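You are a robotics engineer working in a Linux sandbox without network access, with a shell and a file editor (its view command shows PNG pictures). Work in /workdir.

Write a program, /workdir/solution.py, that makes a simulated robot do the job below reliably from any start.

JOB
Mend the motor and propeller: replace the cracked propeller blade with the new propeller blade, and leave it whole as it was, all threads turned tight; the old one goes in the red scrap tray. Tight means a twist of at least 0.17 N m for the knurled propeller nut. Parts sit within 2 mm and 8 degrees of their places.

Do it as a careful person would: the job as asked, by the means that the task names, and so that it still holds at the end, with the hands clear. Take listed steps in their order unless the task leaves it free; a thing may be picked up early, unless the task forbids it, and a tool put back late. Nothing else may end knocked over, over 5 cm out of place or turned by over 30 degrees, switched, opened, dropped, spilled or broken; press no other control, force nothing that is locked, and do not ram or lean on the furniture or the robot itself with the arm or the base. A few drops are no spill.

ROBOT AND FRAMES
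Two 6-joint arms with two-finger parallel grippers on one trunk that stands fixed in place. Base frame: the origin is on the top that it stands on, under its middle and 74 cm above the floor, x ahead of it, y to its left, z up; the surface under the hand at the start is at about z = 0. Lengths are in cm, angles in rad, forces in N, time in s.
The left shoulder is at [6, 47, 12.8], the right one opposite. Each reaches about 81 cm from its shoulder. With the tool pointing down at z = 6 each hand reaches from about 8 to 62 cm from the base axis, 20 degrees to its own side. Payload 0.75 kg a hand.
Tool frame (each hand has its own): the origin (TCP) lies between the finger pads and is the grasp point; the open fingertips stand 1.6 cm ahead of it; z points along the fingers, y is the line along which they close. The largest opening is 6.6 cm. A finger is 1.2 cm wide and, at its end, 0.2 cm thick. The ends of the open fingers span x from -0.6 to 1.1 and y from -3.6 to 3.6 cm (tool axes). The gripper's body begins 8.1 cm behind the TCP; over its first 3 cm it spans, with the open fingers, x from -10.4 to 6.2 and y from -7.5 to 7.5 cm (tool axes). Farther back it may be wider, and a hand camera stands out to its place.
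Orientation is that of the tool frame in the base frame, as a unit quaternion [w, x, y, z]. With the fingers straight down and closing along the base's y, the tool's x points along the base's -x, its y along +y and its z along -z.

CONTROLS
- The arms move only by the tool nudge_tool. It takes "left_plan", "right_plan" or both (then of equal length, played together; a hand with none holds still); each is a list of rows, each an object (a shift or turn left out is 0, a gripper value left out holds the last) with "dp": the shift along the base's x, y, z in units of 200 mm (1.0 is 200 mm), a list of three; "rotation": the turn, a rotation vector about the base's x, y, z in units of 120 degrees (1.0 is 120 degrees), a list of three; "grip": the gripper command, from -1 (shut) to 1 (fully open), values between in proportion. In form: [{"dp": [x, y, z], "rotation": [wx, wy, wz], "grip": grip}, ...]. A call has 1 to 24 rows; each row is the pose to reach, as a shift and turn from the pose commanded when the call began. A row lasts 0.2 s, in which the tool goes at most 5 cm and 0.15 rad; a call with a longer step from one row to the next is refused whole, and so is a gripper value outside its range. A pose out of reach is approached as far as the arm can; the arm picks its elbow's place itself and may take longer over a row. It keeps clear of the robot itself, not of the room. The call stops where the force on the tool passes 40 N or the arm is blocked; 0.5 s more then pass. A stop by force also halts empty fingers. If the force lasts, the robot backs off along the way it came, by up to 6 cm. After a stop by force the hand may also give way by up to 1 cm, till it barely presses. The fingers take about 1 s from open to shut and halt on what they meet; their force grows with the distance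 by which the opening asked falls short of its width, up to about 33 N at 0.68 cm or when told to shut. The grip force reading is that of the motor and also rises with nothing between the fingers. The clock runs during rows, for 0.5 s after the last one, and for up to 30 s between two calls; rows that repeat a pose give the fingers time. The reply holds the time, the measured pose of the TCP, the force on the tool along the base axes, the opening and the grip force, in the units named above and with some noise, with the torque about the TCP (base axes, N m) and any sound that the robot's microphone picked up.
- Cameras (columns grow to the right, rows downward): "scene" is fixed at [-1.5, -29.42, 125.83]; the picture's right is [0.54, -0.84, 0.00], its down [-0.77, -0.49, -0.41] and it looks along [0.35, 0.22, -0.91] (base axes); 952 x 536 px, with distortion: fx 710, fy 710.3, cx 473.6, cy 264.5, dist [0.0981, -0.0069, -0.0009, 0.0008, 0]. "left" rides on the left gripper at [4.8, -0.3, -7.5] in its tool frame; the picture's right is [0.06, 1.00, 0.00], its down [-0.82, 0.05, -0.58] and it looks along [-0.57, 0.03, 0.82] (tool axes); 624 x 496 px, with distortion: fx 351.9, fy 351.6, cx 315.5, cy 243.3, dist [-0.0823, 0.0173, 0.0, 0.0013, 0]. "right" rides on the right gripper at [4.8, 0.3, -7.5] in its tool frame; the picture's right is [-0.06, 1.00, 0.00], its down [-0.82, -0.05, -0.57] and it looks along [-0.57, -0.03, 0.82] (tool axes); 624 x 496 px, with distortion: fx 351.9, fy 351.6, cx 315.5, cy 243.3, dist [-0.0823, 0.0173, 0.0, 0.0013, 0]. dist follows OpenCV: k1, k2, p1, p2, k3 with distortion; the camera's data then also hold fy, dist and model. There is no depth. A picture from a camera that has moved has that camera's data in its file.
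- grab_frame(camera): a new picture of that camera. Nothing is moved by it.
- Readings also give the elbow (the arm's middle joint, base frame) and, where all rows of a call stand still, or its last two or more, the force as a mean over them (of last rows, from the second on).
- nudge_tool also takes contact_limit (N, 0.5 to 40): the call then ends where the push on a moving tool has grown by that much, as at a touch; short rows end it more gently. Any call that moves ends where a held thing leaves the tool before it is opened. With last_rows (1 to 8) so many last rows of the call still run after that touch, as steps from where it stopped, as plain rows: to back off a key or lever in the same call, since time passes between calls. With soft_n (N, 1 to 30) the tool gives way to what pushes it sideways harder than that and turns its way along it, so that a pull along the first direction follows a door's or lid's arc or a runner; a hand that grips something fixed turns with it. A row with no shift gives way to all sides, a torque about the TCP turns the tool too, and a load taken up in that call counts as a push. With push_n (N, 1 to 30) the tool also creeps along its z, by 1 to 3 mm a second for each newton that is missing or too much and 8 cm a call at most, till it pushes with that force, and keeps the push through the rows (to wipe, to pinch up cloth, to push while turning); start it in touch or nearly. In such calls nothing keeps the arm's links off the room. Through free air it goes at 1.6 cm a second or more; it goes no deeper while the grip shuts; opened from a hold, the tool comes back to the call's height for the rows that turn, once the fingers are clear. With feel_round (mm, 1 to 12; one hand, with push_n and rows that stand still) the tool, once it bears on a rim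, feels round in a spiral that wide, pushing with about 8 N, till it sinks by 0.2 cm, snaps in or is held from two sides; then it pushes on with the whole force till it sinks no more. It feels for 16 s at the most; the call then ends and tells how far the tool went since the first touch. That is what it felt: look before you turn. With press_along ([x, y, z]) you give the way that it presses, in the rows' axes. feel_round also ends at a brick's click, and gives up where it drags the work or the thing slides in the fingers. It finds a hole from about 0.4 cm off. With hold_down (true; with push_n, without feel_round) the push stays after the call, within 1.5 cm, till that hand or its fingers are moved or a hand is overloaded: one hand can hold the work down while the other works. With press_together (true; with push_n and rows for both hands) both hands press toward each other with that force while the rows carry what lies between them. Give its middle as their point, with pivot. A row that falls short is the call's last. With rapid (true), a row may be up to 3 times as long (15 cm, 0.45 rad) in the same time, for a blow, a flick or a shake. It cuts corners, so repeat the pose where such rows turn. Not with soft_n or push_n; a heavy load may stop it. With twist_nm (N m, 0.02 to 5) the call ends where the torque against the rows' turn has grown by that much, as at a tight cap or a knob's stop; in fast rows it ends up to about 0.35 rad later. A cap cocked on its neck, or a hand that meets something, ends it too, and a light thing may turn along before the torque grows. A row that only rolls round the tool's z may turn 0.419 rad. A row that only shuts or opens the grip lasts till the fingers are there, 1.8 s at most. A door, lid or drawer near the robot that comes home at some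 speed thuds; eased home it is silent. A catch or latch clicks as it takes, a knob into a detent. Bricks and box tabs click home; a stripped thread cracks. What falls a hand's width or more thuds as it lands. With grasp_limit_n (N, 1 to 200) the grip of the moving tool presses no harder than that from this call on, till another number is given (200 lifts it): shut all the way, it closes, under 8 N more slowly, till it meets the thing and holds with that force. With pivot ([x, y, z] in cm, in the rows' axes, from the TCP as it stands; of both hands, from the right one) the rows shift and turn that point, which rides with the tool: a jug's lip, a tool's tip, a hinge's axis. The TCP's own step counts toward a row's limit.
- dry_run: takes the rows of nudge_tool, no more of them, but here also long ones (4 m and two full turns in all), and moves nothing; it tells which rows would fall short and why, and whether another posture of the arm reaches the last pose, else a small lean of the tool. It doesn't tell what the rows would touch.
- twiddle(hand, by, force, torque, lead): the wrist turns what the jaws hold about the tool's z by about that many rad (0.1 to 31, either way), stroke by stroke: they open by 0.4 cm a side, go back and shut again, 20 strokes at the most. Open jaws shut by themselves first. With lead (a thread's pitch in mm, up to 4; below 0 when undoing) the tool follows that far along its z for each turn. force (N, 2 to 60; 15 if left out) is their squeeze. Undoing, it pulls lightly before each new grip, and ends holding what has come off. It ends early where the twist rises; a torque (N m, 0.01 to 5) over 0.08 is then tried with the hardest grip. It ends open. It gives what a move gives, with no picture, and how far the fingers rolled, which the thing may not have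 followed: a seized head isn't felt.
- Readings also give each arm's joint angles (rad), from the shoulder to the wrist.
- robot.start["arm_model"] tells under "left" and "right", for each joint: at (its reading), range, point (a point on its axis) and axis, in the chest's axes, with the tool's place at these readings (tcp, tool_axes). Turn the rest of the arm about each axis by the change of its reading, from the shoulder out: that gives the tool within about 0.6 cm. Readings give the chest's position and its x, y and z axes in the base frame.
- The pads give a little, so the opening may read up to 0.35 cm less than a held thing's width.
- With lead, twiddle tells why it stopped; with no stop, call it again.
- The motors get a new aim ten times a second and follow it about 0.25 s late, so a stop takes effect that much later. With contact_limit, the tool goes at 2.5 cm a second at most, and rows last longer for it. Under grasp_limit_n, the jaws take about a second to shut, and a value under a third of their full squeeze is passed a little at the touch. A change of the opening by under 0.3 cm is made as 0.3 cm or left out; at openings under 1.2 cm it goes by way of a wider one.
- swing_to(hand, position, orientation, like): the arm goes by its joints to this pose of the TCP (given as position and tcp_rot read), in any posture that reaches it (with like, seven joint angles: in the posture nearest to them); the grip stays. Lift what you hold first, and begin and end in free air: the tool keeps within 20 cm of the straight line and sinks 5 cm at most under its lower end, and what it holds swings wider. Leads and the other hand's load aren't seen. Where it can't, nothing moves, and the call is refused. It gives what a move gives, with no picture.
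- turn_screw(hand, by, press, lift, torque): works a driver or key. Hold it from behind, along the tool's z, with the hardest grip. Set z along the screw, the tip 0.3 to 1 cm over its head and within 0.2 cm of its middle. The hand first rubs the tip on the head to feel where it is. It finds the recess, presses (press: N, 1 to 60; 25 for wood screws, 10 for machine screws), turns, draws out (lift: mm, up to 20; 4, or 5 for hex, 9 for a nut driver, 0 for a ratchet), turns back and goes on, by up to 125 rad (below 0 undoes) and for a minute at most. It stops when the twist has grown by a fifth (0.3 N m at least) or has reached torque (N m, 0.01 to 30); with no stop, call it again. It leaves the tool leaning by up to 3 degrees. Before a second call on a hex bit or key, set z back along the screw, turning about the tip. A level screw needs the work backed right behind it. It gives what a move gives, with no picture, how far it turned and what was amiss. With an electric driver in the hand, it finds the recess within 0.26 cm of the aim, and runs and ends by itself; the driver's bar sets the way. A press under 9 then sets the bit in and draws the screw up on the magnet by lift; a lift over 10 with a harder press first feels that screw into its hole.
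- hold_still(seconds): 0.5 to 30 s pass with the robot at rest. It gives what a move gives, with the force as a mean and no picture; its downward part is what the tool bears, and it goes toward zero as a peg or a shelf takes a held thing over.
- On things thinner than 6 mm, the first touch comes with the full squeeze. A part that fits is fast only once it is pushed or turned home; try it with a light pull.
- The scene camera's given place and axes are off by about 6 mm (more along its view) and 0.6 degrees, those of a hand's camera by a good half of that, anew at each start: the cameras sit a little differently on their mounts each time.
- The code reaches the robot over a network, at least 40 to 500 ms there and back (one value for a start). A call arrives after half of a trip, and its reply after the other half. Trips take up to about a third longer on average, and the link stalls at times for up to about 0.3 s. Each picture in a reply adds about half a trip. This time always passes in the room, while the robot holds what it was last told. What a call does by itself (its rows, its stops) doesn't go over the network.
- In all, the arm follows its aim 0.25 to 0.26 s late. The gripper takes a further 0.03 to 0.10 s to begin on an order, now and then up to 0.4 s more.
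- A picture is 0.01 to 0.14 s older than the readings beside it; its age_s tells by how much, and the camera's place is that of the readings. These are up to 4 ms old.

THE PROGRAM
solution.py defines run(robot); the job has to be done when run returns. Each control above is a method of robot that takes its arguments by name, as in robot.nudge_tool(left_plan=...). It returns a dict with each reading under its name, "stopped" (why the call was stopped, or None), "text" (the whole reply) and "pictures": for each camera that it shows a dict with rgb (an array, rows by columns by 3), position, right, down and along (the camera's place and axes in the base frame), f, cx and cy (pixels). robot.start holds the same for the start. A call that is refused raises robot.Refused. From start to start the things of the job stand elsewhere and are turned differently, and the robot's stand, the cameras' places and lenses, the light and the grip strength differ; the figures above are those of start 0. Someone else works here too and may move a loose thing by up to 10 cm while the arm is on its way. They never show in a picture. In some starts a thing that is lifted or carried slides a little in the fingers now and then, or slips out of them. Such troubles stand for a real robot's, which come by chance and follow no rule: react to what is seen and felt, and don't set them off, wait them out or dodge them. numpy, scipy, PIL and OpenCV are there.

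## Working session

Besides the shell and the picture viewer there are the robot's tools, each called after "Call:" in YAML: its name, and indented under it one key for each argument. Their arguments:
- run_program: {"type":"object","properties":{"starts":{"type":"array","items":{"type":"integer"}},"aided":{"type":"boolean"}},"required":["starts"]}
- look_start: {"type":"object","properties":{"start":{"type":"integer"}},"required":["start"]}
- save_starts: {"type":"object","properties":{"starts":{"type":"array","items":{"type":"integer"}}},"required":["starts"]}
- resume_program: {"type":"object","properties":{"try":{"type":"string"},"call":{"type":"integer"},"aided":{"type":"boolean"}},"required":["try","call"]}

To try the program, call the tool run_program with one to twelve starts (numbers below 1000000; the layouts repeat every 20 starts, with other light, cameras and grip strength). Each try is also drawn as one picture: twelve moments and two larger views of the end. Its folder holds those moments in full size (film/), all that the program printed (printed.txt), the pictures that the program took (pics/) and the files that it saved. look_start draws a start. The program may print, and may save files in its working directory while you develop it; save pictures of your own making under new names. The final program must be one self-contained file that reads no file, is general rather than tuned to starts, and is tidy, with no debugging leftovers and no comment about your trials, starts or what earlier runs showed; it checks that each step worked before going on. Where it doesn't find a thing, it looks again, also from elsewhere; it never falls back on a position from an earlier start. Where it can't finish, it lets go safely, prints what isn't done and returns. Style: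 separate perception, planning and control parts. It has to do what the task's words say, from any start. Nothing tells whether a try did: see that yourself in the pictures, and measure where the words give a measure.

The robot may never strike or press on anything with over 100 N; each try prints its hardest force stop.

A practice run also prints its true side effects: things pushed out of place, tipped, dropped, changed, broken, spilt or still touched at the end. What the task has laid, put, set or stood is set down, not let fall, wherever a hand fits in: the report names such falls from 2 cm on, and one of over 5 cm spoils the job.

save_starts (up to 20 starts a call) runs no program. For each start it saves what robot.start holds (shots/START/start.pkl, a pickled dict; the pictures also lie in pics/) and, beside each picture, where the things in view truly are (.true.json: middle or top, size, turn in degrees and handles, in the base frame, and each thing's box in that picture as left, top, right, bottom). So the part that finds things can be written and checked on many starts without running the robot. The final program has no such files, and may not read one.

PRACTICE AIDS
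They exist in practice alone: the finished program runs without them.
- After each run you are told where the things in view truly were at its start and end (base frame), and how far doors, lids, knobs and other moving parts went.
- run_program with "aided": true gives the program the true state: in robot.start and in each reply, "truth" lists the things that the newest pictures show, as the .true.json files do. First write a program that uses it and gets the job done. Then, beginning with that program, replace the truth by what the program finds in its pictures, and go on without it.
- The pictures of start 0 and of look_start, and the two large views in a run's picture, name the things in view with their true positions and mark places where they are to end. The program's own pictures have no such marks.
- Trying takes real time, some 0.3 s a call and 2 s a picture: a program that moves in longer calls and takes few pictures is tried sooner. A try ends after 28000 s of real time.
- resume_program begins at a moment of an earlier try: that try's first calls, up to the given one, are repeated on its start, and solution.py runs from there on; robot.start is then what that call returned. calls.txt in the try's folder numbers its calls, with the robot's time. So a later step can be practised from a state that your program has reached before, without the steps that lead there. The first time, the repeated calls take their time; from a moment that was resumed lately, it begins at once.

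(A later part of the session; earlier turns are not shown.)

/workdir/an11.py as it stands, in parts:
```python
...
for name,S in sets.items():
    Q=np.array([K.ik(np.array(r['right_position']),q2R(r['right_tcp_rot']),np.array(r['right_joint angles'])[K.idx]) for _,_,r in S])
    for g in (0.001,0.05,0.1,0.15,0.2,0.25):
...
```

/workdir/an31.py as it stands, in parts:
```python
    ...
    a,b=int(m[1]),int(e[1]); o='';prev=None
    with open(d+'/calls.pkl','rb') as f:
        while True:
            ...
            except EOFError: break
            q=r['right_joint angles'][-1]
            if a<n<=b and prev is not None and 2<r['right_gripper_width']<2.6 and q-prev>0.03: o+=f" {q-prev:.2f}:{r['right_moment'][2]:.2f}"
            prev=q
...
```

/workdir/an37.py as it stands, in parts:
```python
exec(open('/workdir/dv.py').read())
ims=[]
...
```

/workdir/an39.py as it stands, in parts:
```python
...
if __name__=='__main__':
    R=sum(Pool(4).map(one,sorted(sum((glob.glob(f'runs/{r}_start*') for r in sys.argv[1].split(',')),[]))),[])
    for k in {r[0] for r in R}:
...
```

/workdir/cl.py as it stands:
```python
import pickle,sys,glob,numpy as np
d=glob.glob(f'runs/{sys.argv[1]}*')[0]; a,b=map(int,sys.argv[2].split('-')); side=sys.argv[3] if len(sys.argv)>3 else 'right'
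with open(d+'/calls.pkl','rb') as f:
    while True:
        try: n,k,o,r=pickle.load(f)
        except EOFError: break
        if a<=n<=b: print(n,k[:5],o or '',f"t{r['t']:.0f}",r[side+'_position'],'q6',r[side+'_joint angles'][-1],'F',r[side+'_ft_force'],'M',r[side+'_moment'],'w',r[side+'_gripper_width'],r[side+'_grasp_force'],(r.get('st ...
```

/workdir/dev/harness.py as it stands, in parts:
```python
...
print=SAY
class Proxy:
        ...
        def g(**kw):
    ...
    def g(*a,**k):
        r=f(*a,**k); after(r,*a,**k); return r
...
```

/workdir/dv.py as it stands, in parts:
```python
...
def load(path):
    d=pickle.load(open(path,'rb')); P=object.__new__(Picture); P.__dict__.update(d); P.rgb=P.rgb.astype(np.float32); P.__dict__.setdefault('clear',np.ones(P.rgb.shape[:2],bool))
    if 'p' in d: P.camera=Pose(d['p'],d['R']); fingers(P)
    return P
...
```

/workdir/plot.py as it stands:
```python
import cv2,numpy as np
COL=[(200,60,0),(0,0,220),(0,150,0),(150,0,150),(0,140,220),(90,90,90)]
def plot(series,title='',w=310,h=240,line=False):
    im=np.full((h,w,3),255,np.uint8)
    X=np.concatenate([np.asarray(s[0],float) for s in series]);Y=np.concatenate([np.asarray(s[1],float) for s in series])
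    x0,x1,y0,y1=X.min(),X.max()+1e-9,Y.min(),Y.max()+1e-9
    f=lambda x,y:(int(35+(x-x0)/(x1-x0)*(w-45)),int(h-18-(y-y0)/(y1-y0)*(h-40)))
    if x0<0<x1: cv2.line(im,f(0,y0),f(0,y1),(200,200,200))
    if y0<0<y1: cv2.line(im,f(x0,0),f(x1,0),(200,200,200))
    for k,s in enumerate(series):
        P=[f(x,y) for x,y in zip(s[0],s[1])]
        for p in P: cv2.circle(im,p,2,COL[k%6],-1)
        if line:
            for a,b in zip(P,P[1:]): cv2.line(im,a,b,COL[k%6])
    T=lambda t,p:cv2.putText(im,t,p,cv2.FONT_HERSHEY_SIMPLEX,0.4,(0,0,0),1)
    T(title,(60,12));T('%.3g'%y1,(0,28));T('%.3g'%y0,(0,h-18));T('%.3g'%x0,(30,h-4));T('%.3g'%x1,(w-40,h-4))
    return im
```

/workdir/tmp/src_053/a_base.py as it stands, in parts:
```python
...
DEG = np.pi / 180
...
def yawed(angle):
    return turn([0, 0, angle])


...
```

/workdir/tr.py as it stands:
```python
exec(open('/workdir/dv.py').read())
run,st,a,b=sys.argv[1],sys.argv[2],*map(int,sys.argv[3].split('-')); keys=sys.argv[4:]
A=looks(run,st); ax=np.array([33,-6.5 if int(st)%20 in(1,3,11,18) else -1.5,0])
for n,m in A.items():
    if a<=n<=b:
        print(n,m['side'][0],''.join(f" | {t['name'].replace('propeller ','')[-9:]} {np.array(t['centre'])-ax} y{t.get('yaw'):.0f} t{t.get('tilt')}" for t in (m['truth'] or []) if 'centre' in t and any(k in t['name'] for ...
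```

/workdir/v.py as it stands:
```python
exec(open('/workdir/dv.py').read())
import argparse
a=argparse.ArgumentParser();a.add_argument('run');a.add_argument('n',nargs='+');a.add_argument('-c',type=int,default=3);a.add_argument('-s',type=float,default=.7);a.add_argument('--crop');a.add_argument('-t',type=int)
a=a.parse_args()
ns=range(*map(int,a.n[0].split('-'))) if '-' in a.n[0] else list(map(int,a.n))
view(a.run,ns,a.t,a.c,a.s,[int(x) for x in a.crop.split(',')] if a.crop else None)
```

```bash
cd /workdir && sed -n '/^\[17\]/,/^\[20\]/p' runs/054_start112/log.txt | cut -c1-170; python3 cl.py 054_start112 588-660 | cut -c1-175
```

```text
[17] hold the bell again #510 t650 p57
   524 grip l 4.12
   525 bear 17 [ 3.8 -6.9 17.8]
[18] screw the nut tight #525 t674 p61
   528 see nut 3 (array([ -7.48, -18.84,   1.21]), 0)
   530 see nut 1 (array([ -7.49, -18.76,   1.22]), 0)
   535 ease False err [-0.05 -0.06  1.06] push 5.46 pinch [ -7.71 -19.12   1.23]
   535 floor [ 0.01  0.01 -0.04]
   541 grip r 2.32
   548 held [-0.08 -0.04  1.61] [149.    0.1  -0.5] shaft [-0.12  0.11 13.  ]
   557 ease False err [-0.09  0.07  0.17] push 8.01 thing [-0.23  0.15 12.67]
   569 grip r 2.32
   576 grip r 2.32
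   586 grip r 2.32
   595 grip r 2.35
   602 grip r 2.35
   609 grip r 2.35
   616 grip r 2.38
  STOP 617 stopped in row 6 (right hand): the torque grew by the amount asked; the commande
   618 twist -1.01 0.03
   619 twist -0.91 0.11
   620 twist -0.82 0.03
   621 twist -0.7 -0.05
   622 twist -0.6 -0.04
   623 twist -0.52 0.05
   624 twist -0.41 0.0
  STOP 625 stopped in row 1 (right hand): the held thing left the tool; the commanded pose 
   625 twist -0.4 0.0
Trying again: the right hand does not get to its place.
   638 bear 17 [-1.8  4.4 17.5]
   T  | blade [ 2.5 -4.  11. ] y-51 t14 | blade [1.5 6.2 9.5] y63 t15 | blade [-7.1 -0.5  8.5] y-168 t14 | b plate [-1.4  0.8 10.3] y31 t15 | k plate [-1.5  0.9 11.1] y31
   640 ANCHOR right
   644 on motor nut [ 0.02  0.25 11.98]
   647 grip r 2.38
  STOP 648 stopped in row 2 (right hand): the torque grew by the amount asked; the commande
   649 twist -2.5 0.14
   650 twist -2.41 0.21
   651 twist -2.31 0.27
   652 twist -2.22 0.3
   653 twist -2.12 0.32
   nut turn 39.05
[19] let go of the bell #655 t849 p65
   658 bear 0 [-0.4 -0.4  0.6]
[20] turn the propeller back #665 t870 p65
588 nudge {'twist_nm': 0.1} t758 [32.89, -1.72, 14.41] q6 2.559 F [-3.6, -3.0, 0.1] M [0.23, -0.07, 0.01] w 2.32 32.7 
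589 nudge  t759 [32.97, -1.7, 14.41] q6 2.566 F [4.8, 7.7, 3.0] M [-0.14, 0.11, 0.02] w 3.84 0.0 
590 nudge  t761 [32.94, -1.82, 14.66] q6 0.18 F [-3.5, -6.4, -3.1] M [0.09, -0.02, -0.03] w 3.84 0.1 
591 nudge  t763 [32.99, -1.79, 14.67] q6 -2.618 F [-1.2, -2.0, -1.3] M [0.01, 0.0, -0.02] w 3.84 0.0 
592 nudge  t764 [33.05, -1.72, 14.63] q6 -2.63 F [4.0, 7.2, 2.2] M [-0.15, 0.05, -0.02] w 3.84 0.0 
593 nudge  t766 [33.05, -1.73, 14.62] q6 -2.632 F [4.2, 6.4, 1.8] M [-0.16, 0.08, -0.01] w 3.84 0.0 
594 nudge  t766 [33.07, -1.78, 14.25] q6 -2.634 F [5.0, 8.3, 2.6] M [-0.15, 0.05, -0.07] w 3.84 0.1 
595 nudge  t768 [33.03, -1.81, 14.26] q6 -2.634 F [-4.0, -6.2, 0.1] M [0.12, -0.17, -0.02] w 2.35 33.1 
596 nudge {'twist_nm': 0.1} t770 [32.89, -1.9, 14.25] q6 -0.049 F [-9.1, -12.8, -4.3] M [0.19, -0.07, -0.02] w 2.35 32.6 
597 nudge {'twist_nm': 0.1} t772 [32.96, -1.69, 14.19] q6 2.55 F [-0.6, 1.6, -0.5] M [0.17, -0.03, 0.0] w 2.32 32.8 
598 nudge  t774 [33.03, -1.78, 14.18] q6 2.557 F [0.0, -0.1, -1.2] M [0.14, -0.08, 0.05] w 3.84 0.1 
599 nudge  t775 [33.12, -1.86, 14.19] q6 0.182 F [4.3, 7.1, 2.9] M [-0.09, 0.1, -0.01] w 3.84 0.1 
600 nudge  t778 [33.21, -1.89, 14.29] q6 -2.615 F [1.3, 0.1, 0.3] M [0.01, 0.02, 0.01] w 3.84 0.1 
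601 nudge  t778 [33.14, -1.9, 14.26] q6 -2.632 F [-2.2, -3.2, -2.3] M [0.16, -0.04, -0.03] w 3.84 0.0 
602 nudge  t780 [33.06, -1.81, 14.24] q6 -2.637 F [1.6, 3.6, 1.6] M [-0.08, 0.08, 0.0] w 2.35 33.0 
603 nudge {'twist_nm': 0.1} t782 [32.88, -1.89, 14.21] q6 -0.051 F [-2.0, -3.9, -0.7] M [0.22, 0.11, 0.01] w 2.35 32.7 
604 nudge {'twist_nm': 0.1} t784 [32.92, -1.71, 14.14] q6 2.546 F [3.7, 6.3, -0.1] M [-0.03, 0.1, 0.04] w 2.35 33.3 
605 nudge  t786 [32.91, -1.74, 14.18] q6 2.552 F [-0.9, -2.4, -1.1] M [0.02, 0.05, 0.0] w 3.86 0.0 
606 nudge  t788 [32.93, -1.81, 14.34] q6 0.182 F [-3.1, -5.8, -2.2] M [0.09, -0.08, 0.0] w 3.86 0.0 
607 nudge  t790 [33.04, -1.81, 14.27] q6 -2.608 F [-1.3, -1.5, -1.9] M [0.11, -0.15, 0.0] w 3.86 0.0 
608 nudge  t791 [33.08, -1.78, 14.1] q6 -2.634 F [4.4, 7.9, 1.9] M [-0.16, 0.12, 0.0] w 3.86 0.1 
609 nudge  t792 [33.08, -1.78, 14.11] q6 -2.635 F [-1.0, -2.2, -0.5] M [0.07, -0.15, 0.02] w 2.35 33.1 
610 nudge {'twist_nm': 0.1} t794 [32.9, -1.87, 14.05] q6 -0.051 F [-5.5, -9.8, -3.1] M [0.2, -0.12, 0.0] w 2.35 33.0 
611 nudge {'twist_nm': 0.1} t796 [32.94, -1.69, 14.01] q6 2.543 F [3.5, 7.5, 2.0] M [-0.06, 0.02, 0.05] w 2.35 32.6 
612 nudge  t798 [32.92, -1.72, 14.04] q6 2.55 F [-1.5, -2.5, -0.7] M [0.01, 0.03, -0.01] w 3.75 0.2 
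613 nudge  t800 [33.1, -1.85, 14.07] q6 0.176 F [-0.4, -0.6, -1.2] M [0.07, -0.11, 0.0] w 3.75 0.1 
614 nudge  t802 [33.18, -1.86, 14.05] q6 -2.611 F [2.7, 3.8, 0.9] M [-0.18, 0.03, -0.02] w 3.75 0.1 
615 nudge  t803 [33.12, -1.84, 13.92] q6 -2.639 F [8.3, 11.6, 3.1] M [-0.07, 0.11, 0.0] w 3.75 0.1 
616 nudge  t804 [33.07, -1.79, 13.94] q6 -2.639 F [8.2, 12.8, 1.3] M [-0.15, 0.11, 0.04] w 2.38 33.4 
617 nudge {'twist_nm': 0.1} t806 [33.12, -2.13, 13.97] q6 -1.061 F [-2.3, -7.1, 0.4] M [0.09, -0.05, -0.22] w 2.3 32.5 stopped in row 6 (right hand): the torque grew by 
618 nudge  t806 [33.14, -2.13, 13.97] q6 -1.005 F [3.4, 3.4, 9.3] M [-0.24, 0.16, 0.03] w 2.21 33.3 
619 nudge  t807 [33.13, -2.13, 13.99] q6 -0.909 F [2.2, 2.4, 9.0] M [-0.17, 0.08, 0.11] w 2.13 32.8 
620 nudge  t808 [33.08, -2.18, 14.01] q6 -0.813 F [-4.5, -8.3, 0.2] M [0.1, 0.02, 0.03] w 2.07 33.5 
621 nudge  t809 [33.04, -2.18, 14.0] q6 -0.696 F [3.1, 3.5, 9.0] M [-0.16, 0.04, -0.05] w 1.79 33.0 
622 nudge  t810 [33.03, -2.21, 14.02] q6 -0.604 F [-3.6, -4.7, 7.9] M [0.01, -0.2, -0.04] w 1.62 32.6 
623 nudge  t811 [32.99, -2.22, 14.02] q6 -0.522 F [-5.8, -9.5, 2.5] M [-0.04, -0.11, 0.05] w 1.6 33.2 
624 nudge  t812 [32.95, -2.24, 14.16] q6 -0.405 F [0.0, -1.6, 7.7] M [-0.02, 0.15, 0.0] w 0.0 10.9 
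625 nudge  t812 [32.94, -2.29, 14.19] q6 -0.4 F [-4.7, -9.2, -3.3] M [0.18, -0.03, 0.0] w 0.0 25.9 stopped in row 1 (right hand): the held thing left
626 nudge  t814 [32.97, -2.24, 14.19] q6 -0.4 F [0.1, 0.0, 0.5] M [-0.2, 0.07, -0.02] w 3.81 0.0 
627 nudge  t816 [34.52, -2.81, 14.18] q6 -2.606 F [13.0, 7.2, 5.3] M [-0.04, 0.19, -0.32] w 3.78 0.0 
628 nudge  t817 [34.59, -2.44, 14.1] q6 -2.623 F [14.3, 8.9, 9.0] M [-0.09, 0.01, -0.18] w 3.75 0.0 
629 nudge  t818 [34.52, -2.41, 14.11] q6 -2.627 F [10.2, 1.0, 4.0] M [0.04, -0.19, -0.24] w 3.75 0.1 
630 nudge  t819 [34.42, -2.33, 14.1] q6 -2.627 F [15.9, 7.4, 6.8] M [-0.04, -0.1, -0.24] w 3.72 0.1 
631 nudge  t820 [34.3, -2.31, 14.1] q6 -2.627 F [20.3, 11.7, 10.0] M [-0.08, -0.02, -0.26] w 3.72 0.1 
632 nudge  t821 [34.16, -2.31, 14.13] q6 -2.627 F [15.8, 1.3, 5.1] M [0.22, -0.29, -0.28] w 3.7 0.1 
633 nudge  t822 [33.98, -2.34, 14.18] q6 -2.627 F [10.3, -9.4, 1.7] M [0.26, -0.26, -0.33] w 3.7 0.2 
634 nudge  t823 [33.92, -2.32, 14.23] q6 -2.627 F [13.8, -7.5, -0.1] M [0.2, -0.22, -0.38] w 3.67 0.0 
635 nudge  t824 [33.88, -2.28, 14.22] q6 -2.63 F [23.7, 9.2, 10.0] M [-0.15, -0.09, -0.29] w 3.67 0.1 
636 nudge  t826 [33.86, -2.28, 14.18] q6 -2.63 F [21.7, 4.2, 4.9] M [-0.04, -0.15, -0.37] w 3.67 0.0 
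637 nudge  t826 [33.83, -2.27, 14.19] q6 -2.63 F [20.8, 3.6, 4.5] M [-0.04, -0.12, -0.35] w 3.67 0.1 
638 nudge  t828 [33.55, -2.15, 14.19] q6 -2.642 F [17.3, 0.3, 3.8] M [-0.01, -0.33, -0.24] w 3.67 0.0 
639 nudge  t829 [30.75, -1.15, 16.08] q6 -2.669 F [-4.7, -7.4, -4.1] M [0.11, -0.08, -0.03] w 3.81 0.0 
640 swing {'hand': 'right', 'position': [30.743911393781296, -1.1605417122775705, 17.507266276261298], 'orientation': [np.float64(-0.02317006231231866), np.float64(0.956999297
641 nudge  t836 [32.84, -1.8, 16.17] q6 -0.33 F [-4.0, -5.3, -0.9] M [0.04, 0.03, 0.04] w 4.31 0.0 
642 nudge  t837 [33.13, -1.94, 16.36] q6 -0.038 F [-1.0, -2.8, 0.8] M [-0.15, 0.15, 0.01] w 4.31 0.0 
643 nudge  t838 [33.22, -1.89, 16.36] q6 -0.031 F [-1.6, -4.1, -3.0] M [0.05, -0.08, -0.02] w 4.31 0.0 
645 nudge  t840 [33.17, -1.86, 16.4] q6 -2.616 F [2.2, 2.3, 0.0] M [-0.15, 0.05, 0.03] w 4.31 0.1 
646 nudge  t841 [32.81, -1.88, 14.0] q6 -2.627 F [8.2, 12.3, 1.7] M [-0.1, 0.15, -0.01] w 4.31 0.1 
647 nudge  t842 [32.65, -1.85, 14.05] q6 -2.627 F [3.6, 6.8, 1.0] M [0.01, 0.21, 0.0] w 2.38 33.3 
648 nudge {'twist_nm': 0.1} t843 [32.75, -1.85, 14.05] q6 -2.569 F [5.0, 7.7, 8.1] M [-0.3, 0.07, -0.09] w 2.32 33.2 stopped in row 2 (right hand): the torque grew by 
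649 nudge  t844 [32.75, -1.86, 14.07] q6 -2.505 F [2.9, 2.8, 2.3] M [0.04, -0.09, 0.14] w 2.32 32.3 
650 nudge  t845 [32.75, -1.86, 14.07] q6 -2.41 F [1.5, 3.0, 1.9] M [0.02, -0.1, 0.21] w 2.32 32.7 
651 nudge  t846 [32.76, -1.87, 14.07] q6 -2.314 F [3.1, 3.7, 4.0] M [-0.01, -0.07, 0.27] w 2.32 32.7 
652 nudge  t847 [32.76, -1.88, 14.07] q6 -2.217 F [2.7, 2.4, 2.1] M [0.04, -0.06, 0.3] w 2.32 33.2 
653 nudge  t848 [32.76, -1.89, 14.06] q6 -2.121 F [4.2, 3.6, 2.8] M [-0.05, -0.04, 0.32] w 2.32 33.3 
654 nudge  t848 [32.64, -1.86, 13.92] q6 -2.096 F [3.0, 3.6, 1.7] M [-0.12, 0.03, 0.0] w 3.81 0.1 
655 nudge  t849 [32.52, -1.9, 16.49] q6 -2.115 F [-4.4, -5.6, -3.9] M [0.06, -0.15, -0.05] w 3.81 0.1 
656 nudge  t855 [25.18, -22.87, 21.2] q6 0.218 F [4.2, 5.2, 2.8] M [-0.16, 0.09, 0.05] w 6.61 0.0 
657 nudge  t856 [24.67, -23.82, 20.96] q6 0.316 F [4.0, 4.9, 2.8] M [-0.11, 0.05, 0.0] w 6.61 0.0 
658 nudge  t856 [24.66, -23.85, 20.94] q6 0.316 F [4.5, 5.8, 2.9] M [-0.09, 0.02, -0.01] w 6.61 0.0 
659 nudge  t858 [24.65, -23.87, 20.93] q6 0.316 F [4.0, 5.2, 1.6] M [-0.11, 0.05, 0.02] w 6.61 0.1 
660 nudge  t859 [24.63, -23.9, 20.94] q6 0.316 F [3.3, 5.1, 0.7] M [-0.12, 0.04, 0.05] w 6.61 0.0 
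```

```bash
cd /workdir && cat > an41.py <<'E'
exec(open('/workdir/dv.py').read())
import re
def calls(d):
    C={}
    with open(d+'/calls.pkl','rb') as f:
        while True:
            try: n,k,o,r=pickle.load(f); C[n]=(k,o,r)
            except EOFError: return C
for d in sorted(sum((glob.glob(f'runs/{r}_start*') for r in sys.argv[1].split(',')),[])):
    L=open(d+'/log.txt').read()
    if '[18]' not in L: continue
    t=L[L.index('[18]'):]; t=t[:t.index('[19]')] if '[19]' in t else t
    C=calls(d); g=[int(n) for n in re.findall(r'(\d+) grip r 2',t)][1:]
    held=re.findall(r'held (\[.*?\])',t)[-1]
    P=lambda n:np.array(C[n][2]['right_position'])
    ecc=[]
    for n in g:
        if n+2 in C and not C[n+1][2]['stopped'] and not C[n+2][2]['stopped']:
            A=np.array([[1,0,np.cos(q),-np.sin(q)] for q in (-C[k][2]['right_joint angles'][-1] for k in (n,n+1,n+2))]+[[0,1,np.sin(q),np.cos(q)] for q in (-C[k][2]['right_joint angles'][-1] for k in (n,n+1,n+2))])
            b=np.array([P(k)[i] for i in (0,1) for k in (n,n+1,n+2)])
            x=np.linalg.lstsq(A,b,rcond=None)[0]; ecc.append(x[2:]@yawed(-60*DEG)[:2,:2].T)
    W=[C[n][2]['right_gripper_width'] for n in g]; last=[C[k][2]['right_gripper_width'] for k in range(g[-1],g[-1]+12) if k in C and C[k][2]['right_gripper_width']<3]
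    print(d[5:].replace('start',''),held,'ecc',np.array(ecc)[:,0],'w',min(W),max(W),'last',min(last),'z',np.round(P(g[0])[2]-P(g[-1])[2],2))
E
python3 an41.py 049,050,052,054
```

```text
049_22 [-0.1  -0.02  1.58] ecc [ 0.04  0.04  0.01  0.    0.01 -0.05] w 2.32 2.4 last 2.32 z 0.4
049_27 [-0.07 -0.04  1.59] ecc [-0.03 -0.01 -0.05 -0.03 -0.02 -0.04] w 2.33 2.37 last 2.33 z 1.01
049_28 [-0.13 -0.02  1.6 ] ecc [ 0.   -0.02  0.   -0.05 -0.04 -0.05] w 2.32 2.36 last 2.32 z 0.82
049_29 [-0.01 -0.    1.63] ecc [ 0.05 -0.   -0.06 -0.04 -0.11 -0.07] w 2.32 2.38 last 2.32 z 0.71
049_30 [-0.04  0.01  1.77] ecc [-0.02 -0.01 -0.03  0.   -0.01  0.02] w 2.3 2.34 last 2.3 z 0.74
049_32 [-0.07 -0.02  1.63] ecc [-0.01 -0.06 -0.   -0.07 -0.06 -0.01] w 2.32 2.37 last 2.32 z 0.95
049_33 [-0.15 -0.03  1.62] ecc [-0.   -0.01 -0.03 -0.04 -0.01 -0.04] w 2.31 2.37 last 2.33 z 0.73
049_34 [-0.08  0.    1.6 ] ecc [-0.04  0.01 -0.01 -0.08 -0.    0.01] w 2.32 2.39 last 2.32 z 0.65
049_35 [-0.06 -0.    1.58] ecc [ 0.01 -0.05  0.04  0.01 -0.03 -0.  ] w 2.32 2.39 last 2.32 z 0.68
049_36 [-0.12 -0.01  1.57] ecc [ 0.   -0.09 -0.07 -0.08 -0.02 -0.04] w 2.33 2.38 last 2.38 z 0.81
050_41 [-0.11 -0.01  1.62] ecc [-0.04 -0.05  0.01 -0.05  0.02 -0.01] w 2.32 2.35 last 2.32 z 0.82
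050_43 [-0.11 -0.03  1.66] ecc [-0.02 -0.04 -0.01 -0.05 -0.02 -0.04] w 2.31 2.37 last 2.31 z 0.75
050_44 [-0.02  0.    1.94] ecc [-0.04 -0.03 -0.04 -0.09 -0.    0.01] w 2.3 2.37 last 2.3 z 1.21
050_45 [-0.08 -0.02  1.66] ecc [ 0.03 -0.01 -0.06 -0.01 -0.07 -0.11] w 2.32 2.35 last 2.32 z 1.09
050_46 [ 0.04 -0.04  1.67] ecc [-0.02 -0.01 -0.02 -0.05 -0.05 -0.04] w 2.31 2.37 last 2.31 z 0.82
050_57 [-0.09 -0.04  1.66] ecc [-0.02 -0.07 -0.05 -0.06  0.   -0.05] w 2.33 2.38 last 2.33 z 0.5
050_58 [-0.13 -0.06  1.58] ecc [-0.06 -0.1  -0.09 -0.13 -0.08 -0.07] w 2.32 2.4 last 2.32 z 0.85
050_62 [0.06 0.01 1.61] ecc [ 0.02 -0.02 -0.02 -0.02 -0.01 -0.01] w 2.3 2.37 last 2.3 z 0.9
052_100 [-0.03 -0.02  1.58] ecc [-0.   -0.08 -0.05 -0.06 -0.1  -0.13] w 2.32 2.39 last 2.39 z 0.93
052_101 [-0.14 -0.02  1.61] ecc [-0.02 -0.06  0.    0.01 -0.06  0.02] w 2.31 2.39 last 2.31 z 0.71
052_102 [-0.06 -0.02  1.55] ecc [-0.05 -0.02  0.04 -0.05 -0.04 -0.04] w 2.32 2.38 last 2.32 z 0.64
052_103 [-0.12 -0.01  1.65] ecc [-0.01 -0.05 -0.08 -0.01 -0.04 -0.04] w 2.31 2.38 last 2.31 z 0.8
052_104 [-0.17 -0.04  1.64] ecc [ 0.   -0.01 -0.09 -0.03 -0.04 -0.05] w 2.32 2.39 last 2.32 z 0.8
052_105 [-0.15 -0.06  1.58] ecc [-0.02  0.01 -0.04 -0.04 -0.08 -0.05] w 2.32 2.4 last 2.4 z 0.83
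052_106 [-0.06 -0.01  1.62] ecc [-0.05  0.02  0.   -0.06 -0.    0.01] w 2.31 2.38 last 2.38 z 0.67
052_107 [-0.07 -0.05  1.57] ecc [-0.03  0.02  0.03  0.04  0.01 -0.02] w 2.3 2.38 last 2.3 z 0.73
052_40 [-0.03  0.    1.58] ecc [-0.02 -0.07  0.   -0.    0.   -0.03] w 2.31 2.37 last 2.31 z 0.62
052_51 [-0.04 -0.02  1.59] ecc [ 0.01  0.    0.01 -0.   -0.07  0.01] w 2.3 2.37 last 2.37 z 0.73
052_59 [-0.11 -0.02  1.71] ecc [-0.04 -0.05 -0.08 -0.01 -0.01 -0.05] w 2.32 2.37 last 2.32 z 0.85
052_67 [-0.06 -0.05  1.6 ] ecc [-0.   -0.01 -0.05 -0.09 -0.04 -0.05] w 2.31 2.38 last 2.31 z 0.74
054_111 [-0.12 -0.03  1.59] ecc [-0.02 -0.04 -0.01 -0.02 -0.02 -0.04] w 2.31 2.37 last 2.31 z 0.94
054_112 [-0.08 -0.04  1.61] ecc [-0.12 -0.09 -0.1  -0.1  -0.1  -0.1 ] w 2.32 2.38 last 2.32 z 0.55
```

```bash
cd /workdir && sed -n '/^\[10\]/,$p' runs/054_start115/log.txt | cut -c1-250; python3 cl.py 054_start115 292-310 | cut -c1-150; python3 tr.py 054 115 290-330 blade hub; python3 v.py 054 290-330 -t 115 -s 0.7; for d in runs/049_* runs/050_* runs/052_* runs/054_*; do sed -n '/^\[11\]/,/^\[12\]/p' $d/log.txt | grep "grip r" | head -1 | awk '{printf "%s ",$4}'; done
```

```text
[10] hold the hub down #272 t449 p32
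   273 bear 0 [ 1.1  0.1 -1.1]
   287 bear 8 [ 0.5 -0.3  5.1]
   288 grip l 0.68
   289 bear 12 [ 3.1 -4.  14.3]
[11] scrap the cracked blade #289 t472 p34
   292 hub [-0.11  0.06  9.8 ] -58.37
   294 hub [-0.12  0.07  9.8 ] -58.94
   299 grip r 1.3
  STOP 306 stopped in row 4 (right hand): the held thing left the tool; the commanded pose 
Trying again: a part has slipped out of the fingers.
   lost cracked blade [ 0.8  -1.23 11.01] 0.21 # 306
   307 bear 12 [ 0.8 -1.3 14.7]
     spot cracked blade 0.13 [  6.5  -21.     2.07]
   311 see cracked blade 20 None
     spot cracked blade 0.0 None
   315 see cracked blade 20 None
     spot cracked blade 0.06 [-4.75 -4.25  2.07]
   319 see cracked blade 20 None
     spot cracked blade 0.0 None
   321 see cracked blade 20 None
     spot cracked blade 0.08 [  5.5  -16.25   2.47]
   323 see cracked blade 20 None
     spot cracked blade 0.15 [  8.   -15.75   2.47]
   325 see cracked blade 20 None
   327 see cracked blade 20 (array([-16.37, -12.44,   0.87]), -90)
   T  | blade [-16.8 -17.2   0.3] y-90 t5 | blade [3.2 5.3 9.2] y57 t3 | blade [-6.3  0.4  9.2] y178 t3 | b plate [  4.3 -24.4   1.6] y31 t0 | k plate [ -9.3 -12.1   1.7] y31 t0 |  washer [ -1.9 -25.8   1.5] y31 t0 | led nut [ -7.5 -18.4   1.8] y100 
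FAILED 11 327 NoRoom('there is no room for the hand') drive:1904|attempt:1326|scrap_blade:1609|pick:1234|grasp_for:765|best_of:711
293 nudge  t478 [34.42, -3.64, 12.67] q6 1.97 F [-2.3, -2.5, 0.2] M [-0.01, -0.06, 0.0] w 2.39 0.1 
295 nudge  t480 [34.4, -3.66, 10.58] q6 1.967 F [4.1, 5.0, 1.0] M [-0.17, 0.09, 0.02] w 2.39 0.2 
296 nudge  t481 [34.39, -3.67, 10.57] q6 1.967 F [2.8, 2.7, 0.4] M [-0.1, -0.01, 0.01] w 2.39 0.1 
297 nudge  t482 [34.36, -3.65, 10.48] q6 1.967 F [3.0, 5.3, 0.9] M [-0.14, 0.1, -0.01] w 2.39 0.1 
298 nudge  t483 [34.41, -3.78, 10.44] q6 1.967 F [-0.9, -1.6, -1.8] M [0.12, -0.06, 0.0] w 2.39 0.1 
299 nudge  t485 [34.42, -3.78, 10.45] q6 1.967 F [2.1, 2.2, 0.8] M [-0.11, 0.12, 0.01] w 1.3 33.0 
300 nudge  t486 [34.31, -3.8, 10.52] q6 2.009 F [-6.0, -7.4, 0.6] M [0.21, -0.03, 0.02] w 1.27 32.8 
302 nudge  t488 [34.27, -3.83, 10.77] q6 2.012 F [-3.1, -3.8, -2.2] M [0.15, -0.11, -0.01] w 1.27 32.5 
303 nudge  t489 [34.27, -3.81, 10.88] q6 2.012 F [-2.5, -5.4, -3.5] M [0.1, -0.06, 0.01] w 1.27 33.1 
304 nudge  t490 [34.29, -3.8, 10.92] q6 2.014 F [-1.2, -1.2, -1.4] M [-0.09, 0.04, 0.06] w 1.27 33.1 
306 nudge  t493 [34.57, -3.86, 11.73] q6 2.016 F [0.7, 1.3, 0.0] M [-0.07, 0.03, -0.02] w 0.21 33.3 stopped in row 4 (right hand): the held thing left
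307 nudge  t495 [34.58, -3.86, 11.73] q6 2.016 F [1.6, 0.4, 0.4] M [-0.1, 0.04, -0.01] w 0.21 33.0 
308 nudge  t496 [34.7, -3.93, 11.71] q6 2.016 F [-0.4, -1.2, -0.4] M [0.08, -0.01, 0.01] w 2.81 0.1 
309 nudge  t498 [34.62, -4.0, 14.43] q6 2.021 F [-3.6, -4.7, -2.8] M [0.07, -0.03, 0.0] w 2.81 0.1 
310 nudge  t501 [31.17, -8.23, 17.52] q6 1.052 F [4.8, 7.7, 1.4] M [0.05, -0.02, 0.0] w 6.6 0.1 
292 r  | grey hub [-0.1  0.1  9.2] y-58 t0 | blade [2.8 5.5 9.2] y62 t3 | blade [-6.2 -0.1  9.2] y-178 t3 | ked blade [ 3.1 -5.1  9. ] y-58 t5
294 r  | grey hub [-0.1  0.1  9.2] y-58 t0 | blade [2.8 5.5 9.2] y62 t3 | blade [-6.3 -0.1  9.1] y-178 t3 | ked blade [ 3.1 -5.1  9. ] y-58 t5
301 r  | grey hub [-0.1  0.1  9.2] y-60 t0 | blade [2.9 5.4 9.2] y60 t3 | blade [-6.3  0.2  9.1] y179 t3 | ked blade [ 3.  -5.2  9.4] y-59 t2
305 r  | grey hub [-0.1  0.1  9.2] y-60 t0 | blade [2.9 5.4 9.2] y61 t3 | blade [-6.3  0.2  9.1] y179 t4 | ked blade [ 3.  -5.2  9.8] y-59 t2
311 r  | grey hub [-0.2  0.2  9.2] y-64 t0 | blade [3.2 5.3 9.2] y57 t3 | blade [-6.3  0.5  9.1] y178 t4 | ked blade [ 2.6 -4.5  5.5] y-56 t51
315 r  | grey hub [-0.2  0.2  9.2] y-64 t0 | blade [3.2 5.3 9.2] y57 t3 | blade [-6.3  0.5  9.2] y178 t3 | ked blade [ 2.6 -4.5  5.5] y-56 t51
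319 r  | grey hub [-0.2  0.2  9.2] y-64 t0 | blade [3.2 5.3 9.2] y57 t3 | blade [-6.3  0.5  9.2] y178 t3 | ked blade [ 2.6 -4.5  5.4] y-56 t51
321 r  | grey hub [-0.2  0.2  9.2] y-64 t0 | blade [3.2 5.3 9.2] y57 t3 | blade [-6.3  0.5  9.2] y178 t3 | ked blade [ 2.6 -4.6  5.4] y-56 t51
323 r  | grey hub [-0.2  0.2  9.2] y-64 t0 | blade [3.2 5.3 9.2] y57 t3 | blade [-6.3  0.4  9.2] y178 t3 | ked blade [ 2.6 -4.6  5.4] y-56 t51
325 r  | grey hub [-0.2  0.2  9.2] y-64 t0 | blade [3.2 5.3 9.2] y57 t3 | blade [-6.3  0.4  9.2] y178 t3 | ked blade [ 2.6 -4.6  5.4] y-56 t51
327 r  | grey hub [-0.2  0.2  9.2] y-64 t0 | blade [3.2 5.3 9.2] y57 t3 | blade [-6.3  0.4  9.2] y178 t3 | ked blade [ 2.6 -4.6  5.4] y-56 t51
1.28 1.19 1.18 1.28 1.19 1.25 1.26 1.22 1.2 1.22 1.25 1.2 1.2 1.26 1.25 1.28 1.29 1.29 1.2 1.22 1.22 1.26 1.25 1.3 1.2 1.28 1.2 1.28 1.29 1.17 1.17 1.25 1.31 1.29 1.17 1.18 1.3 
```

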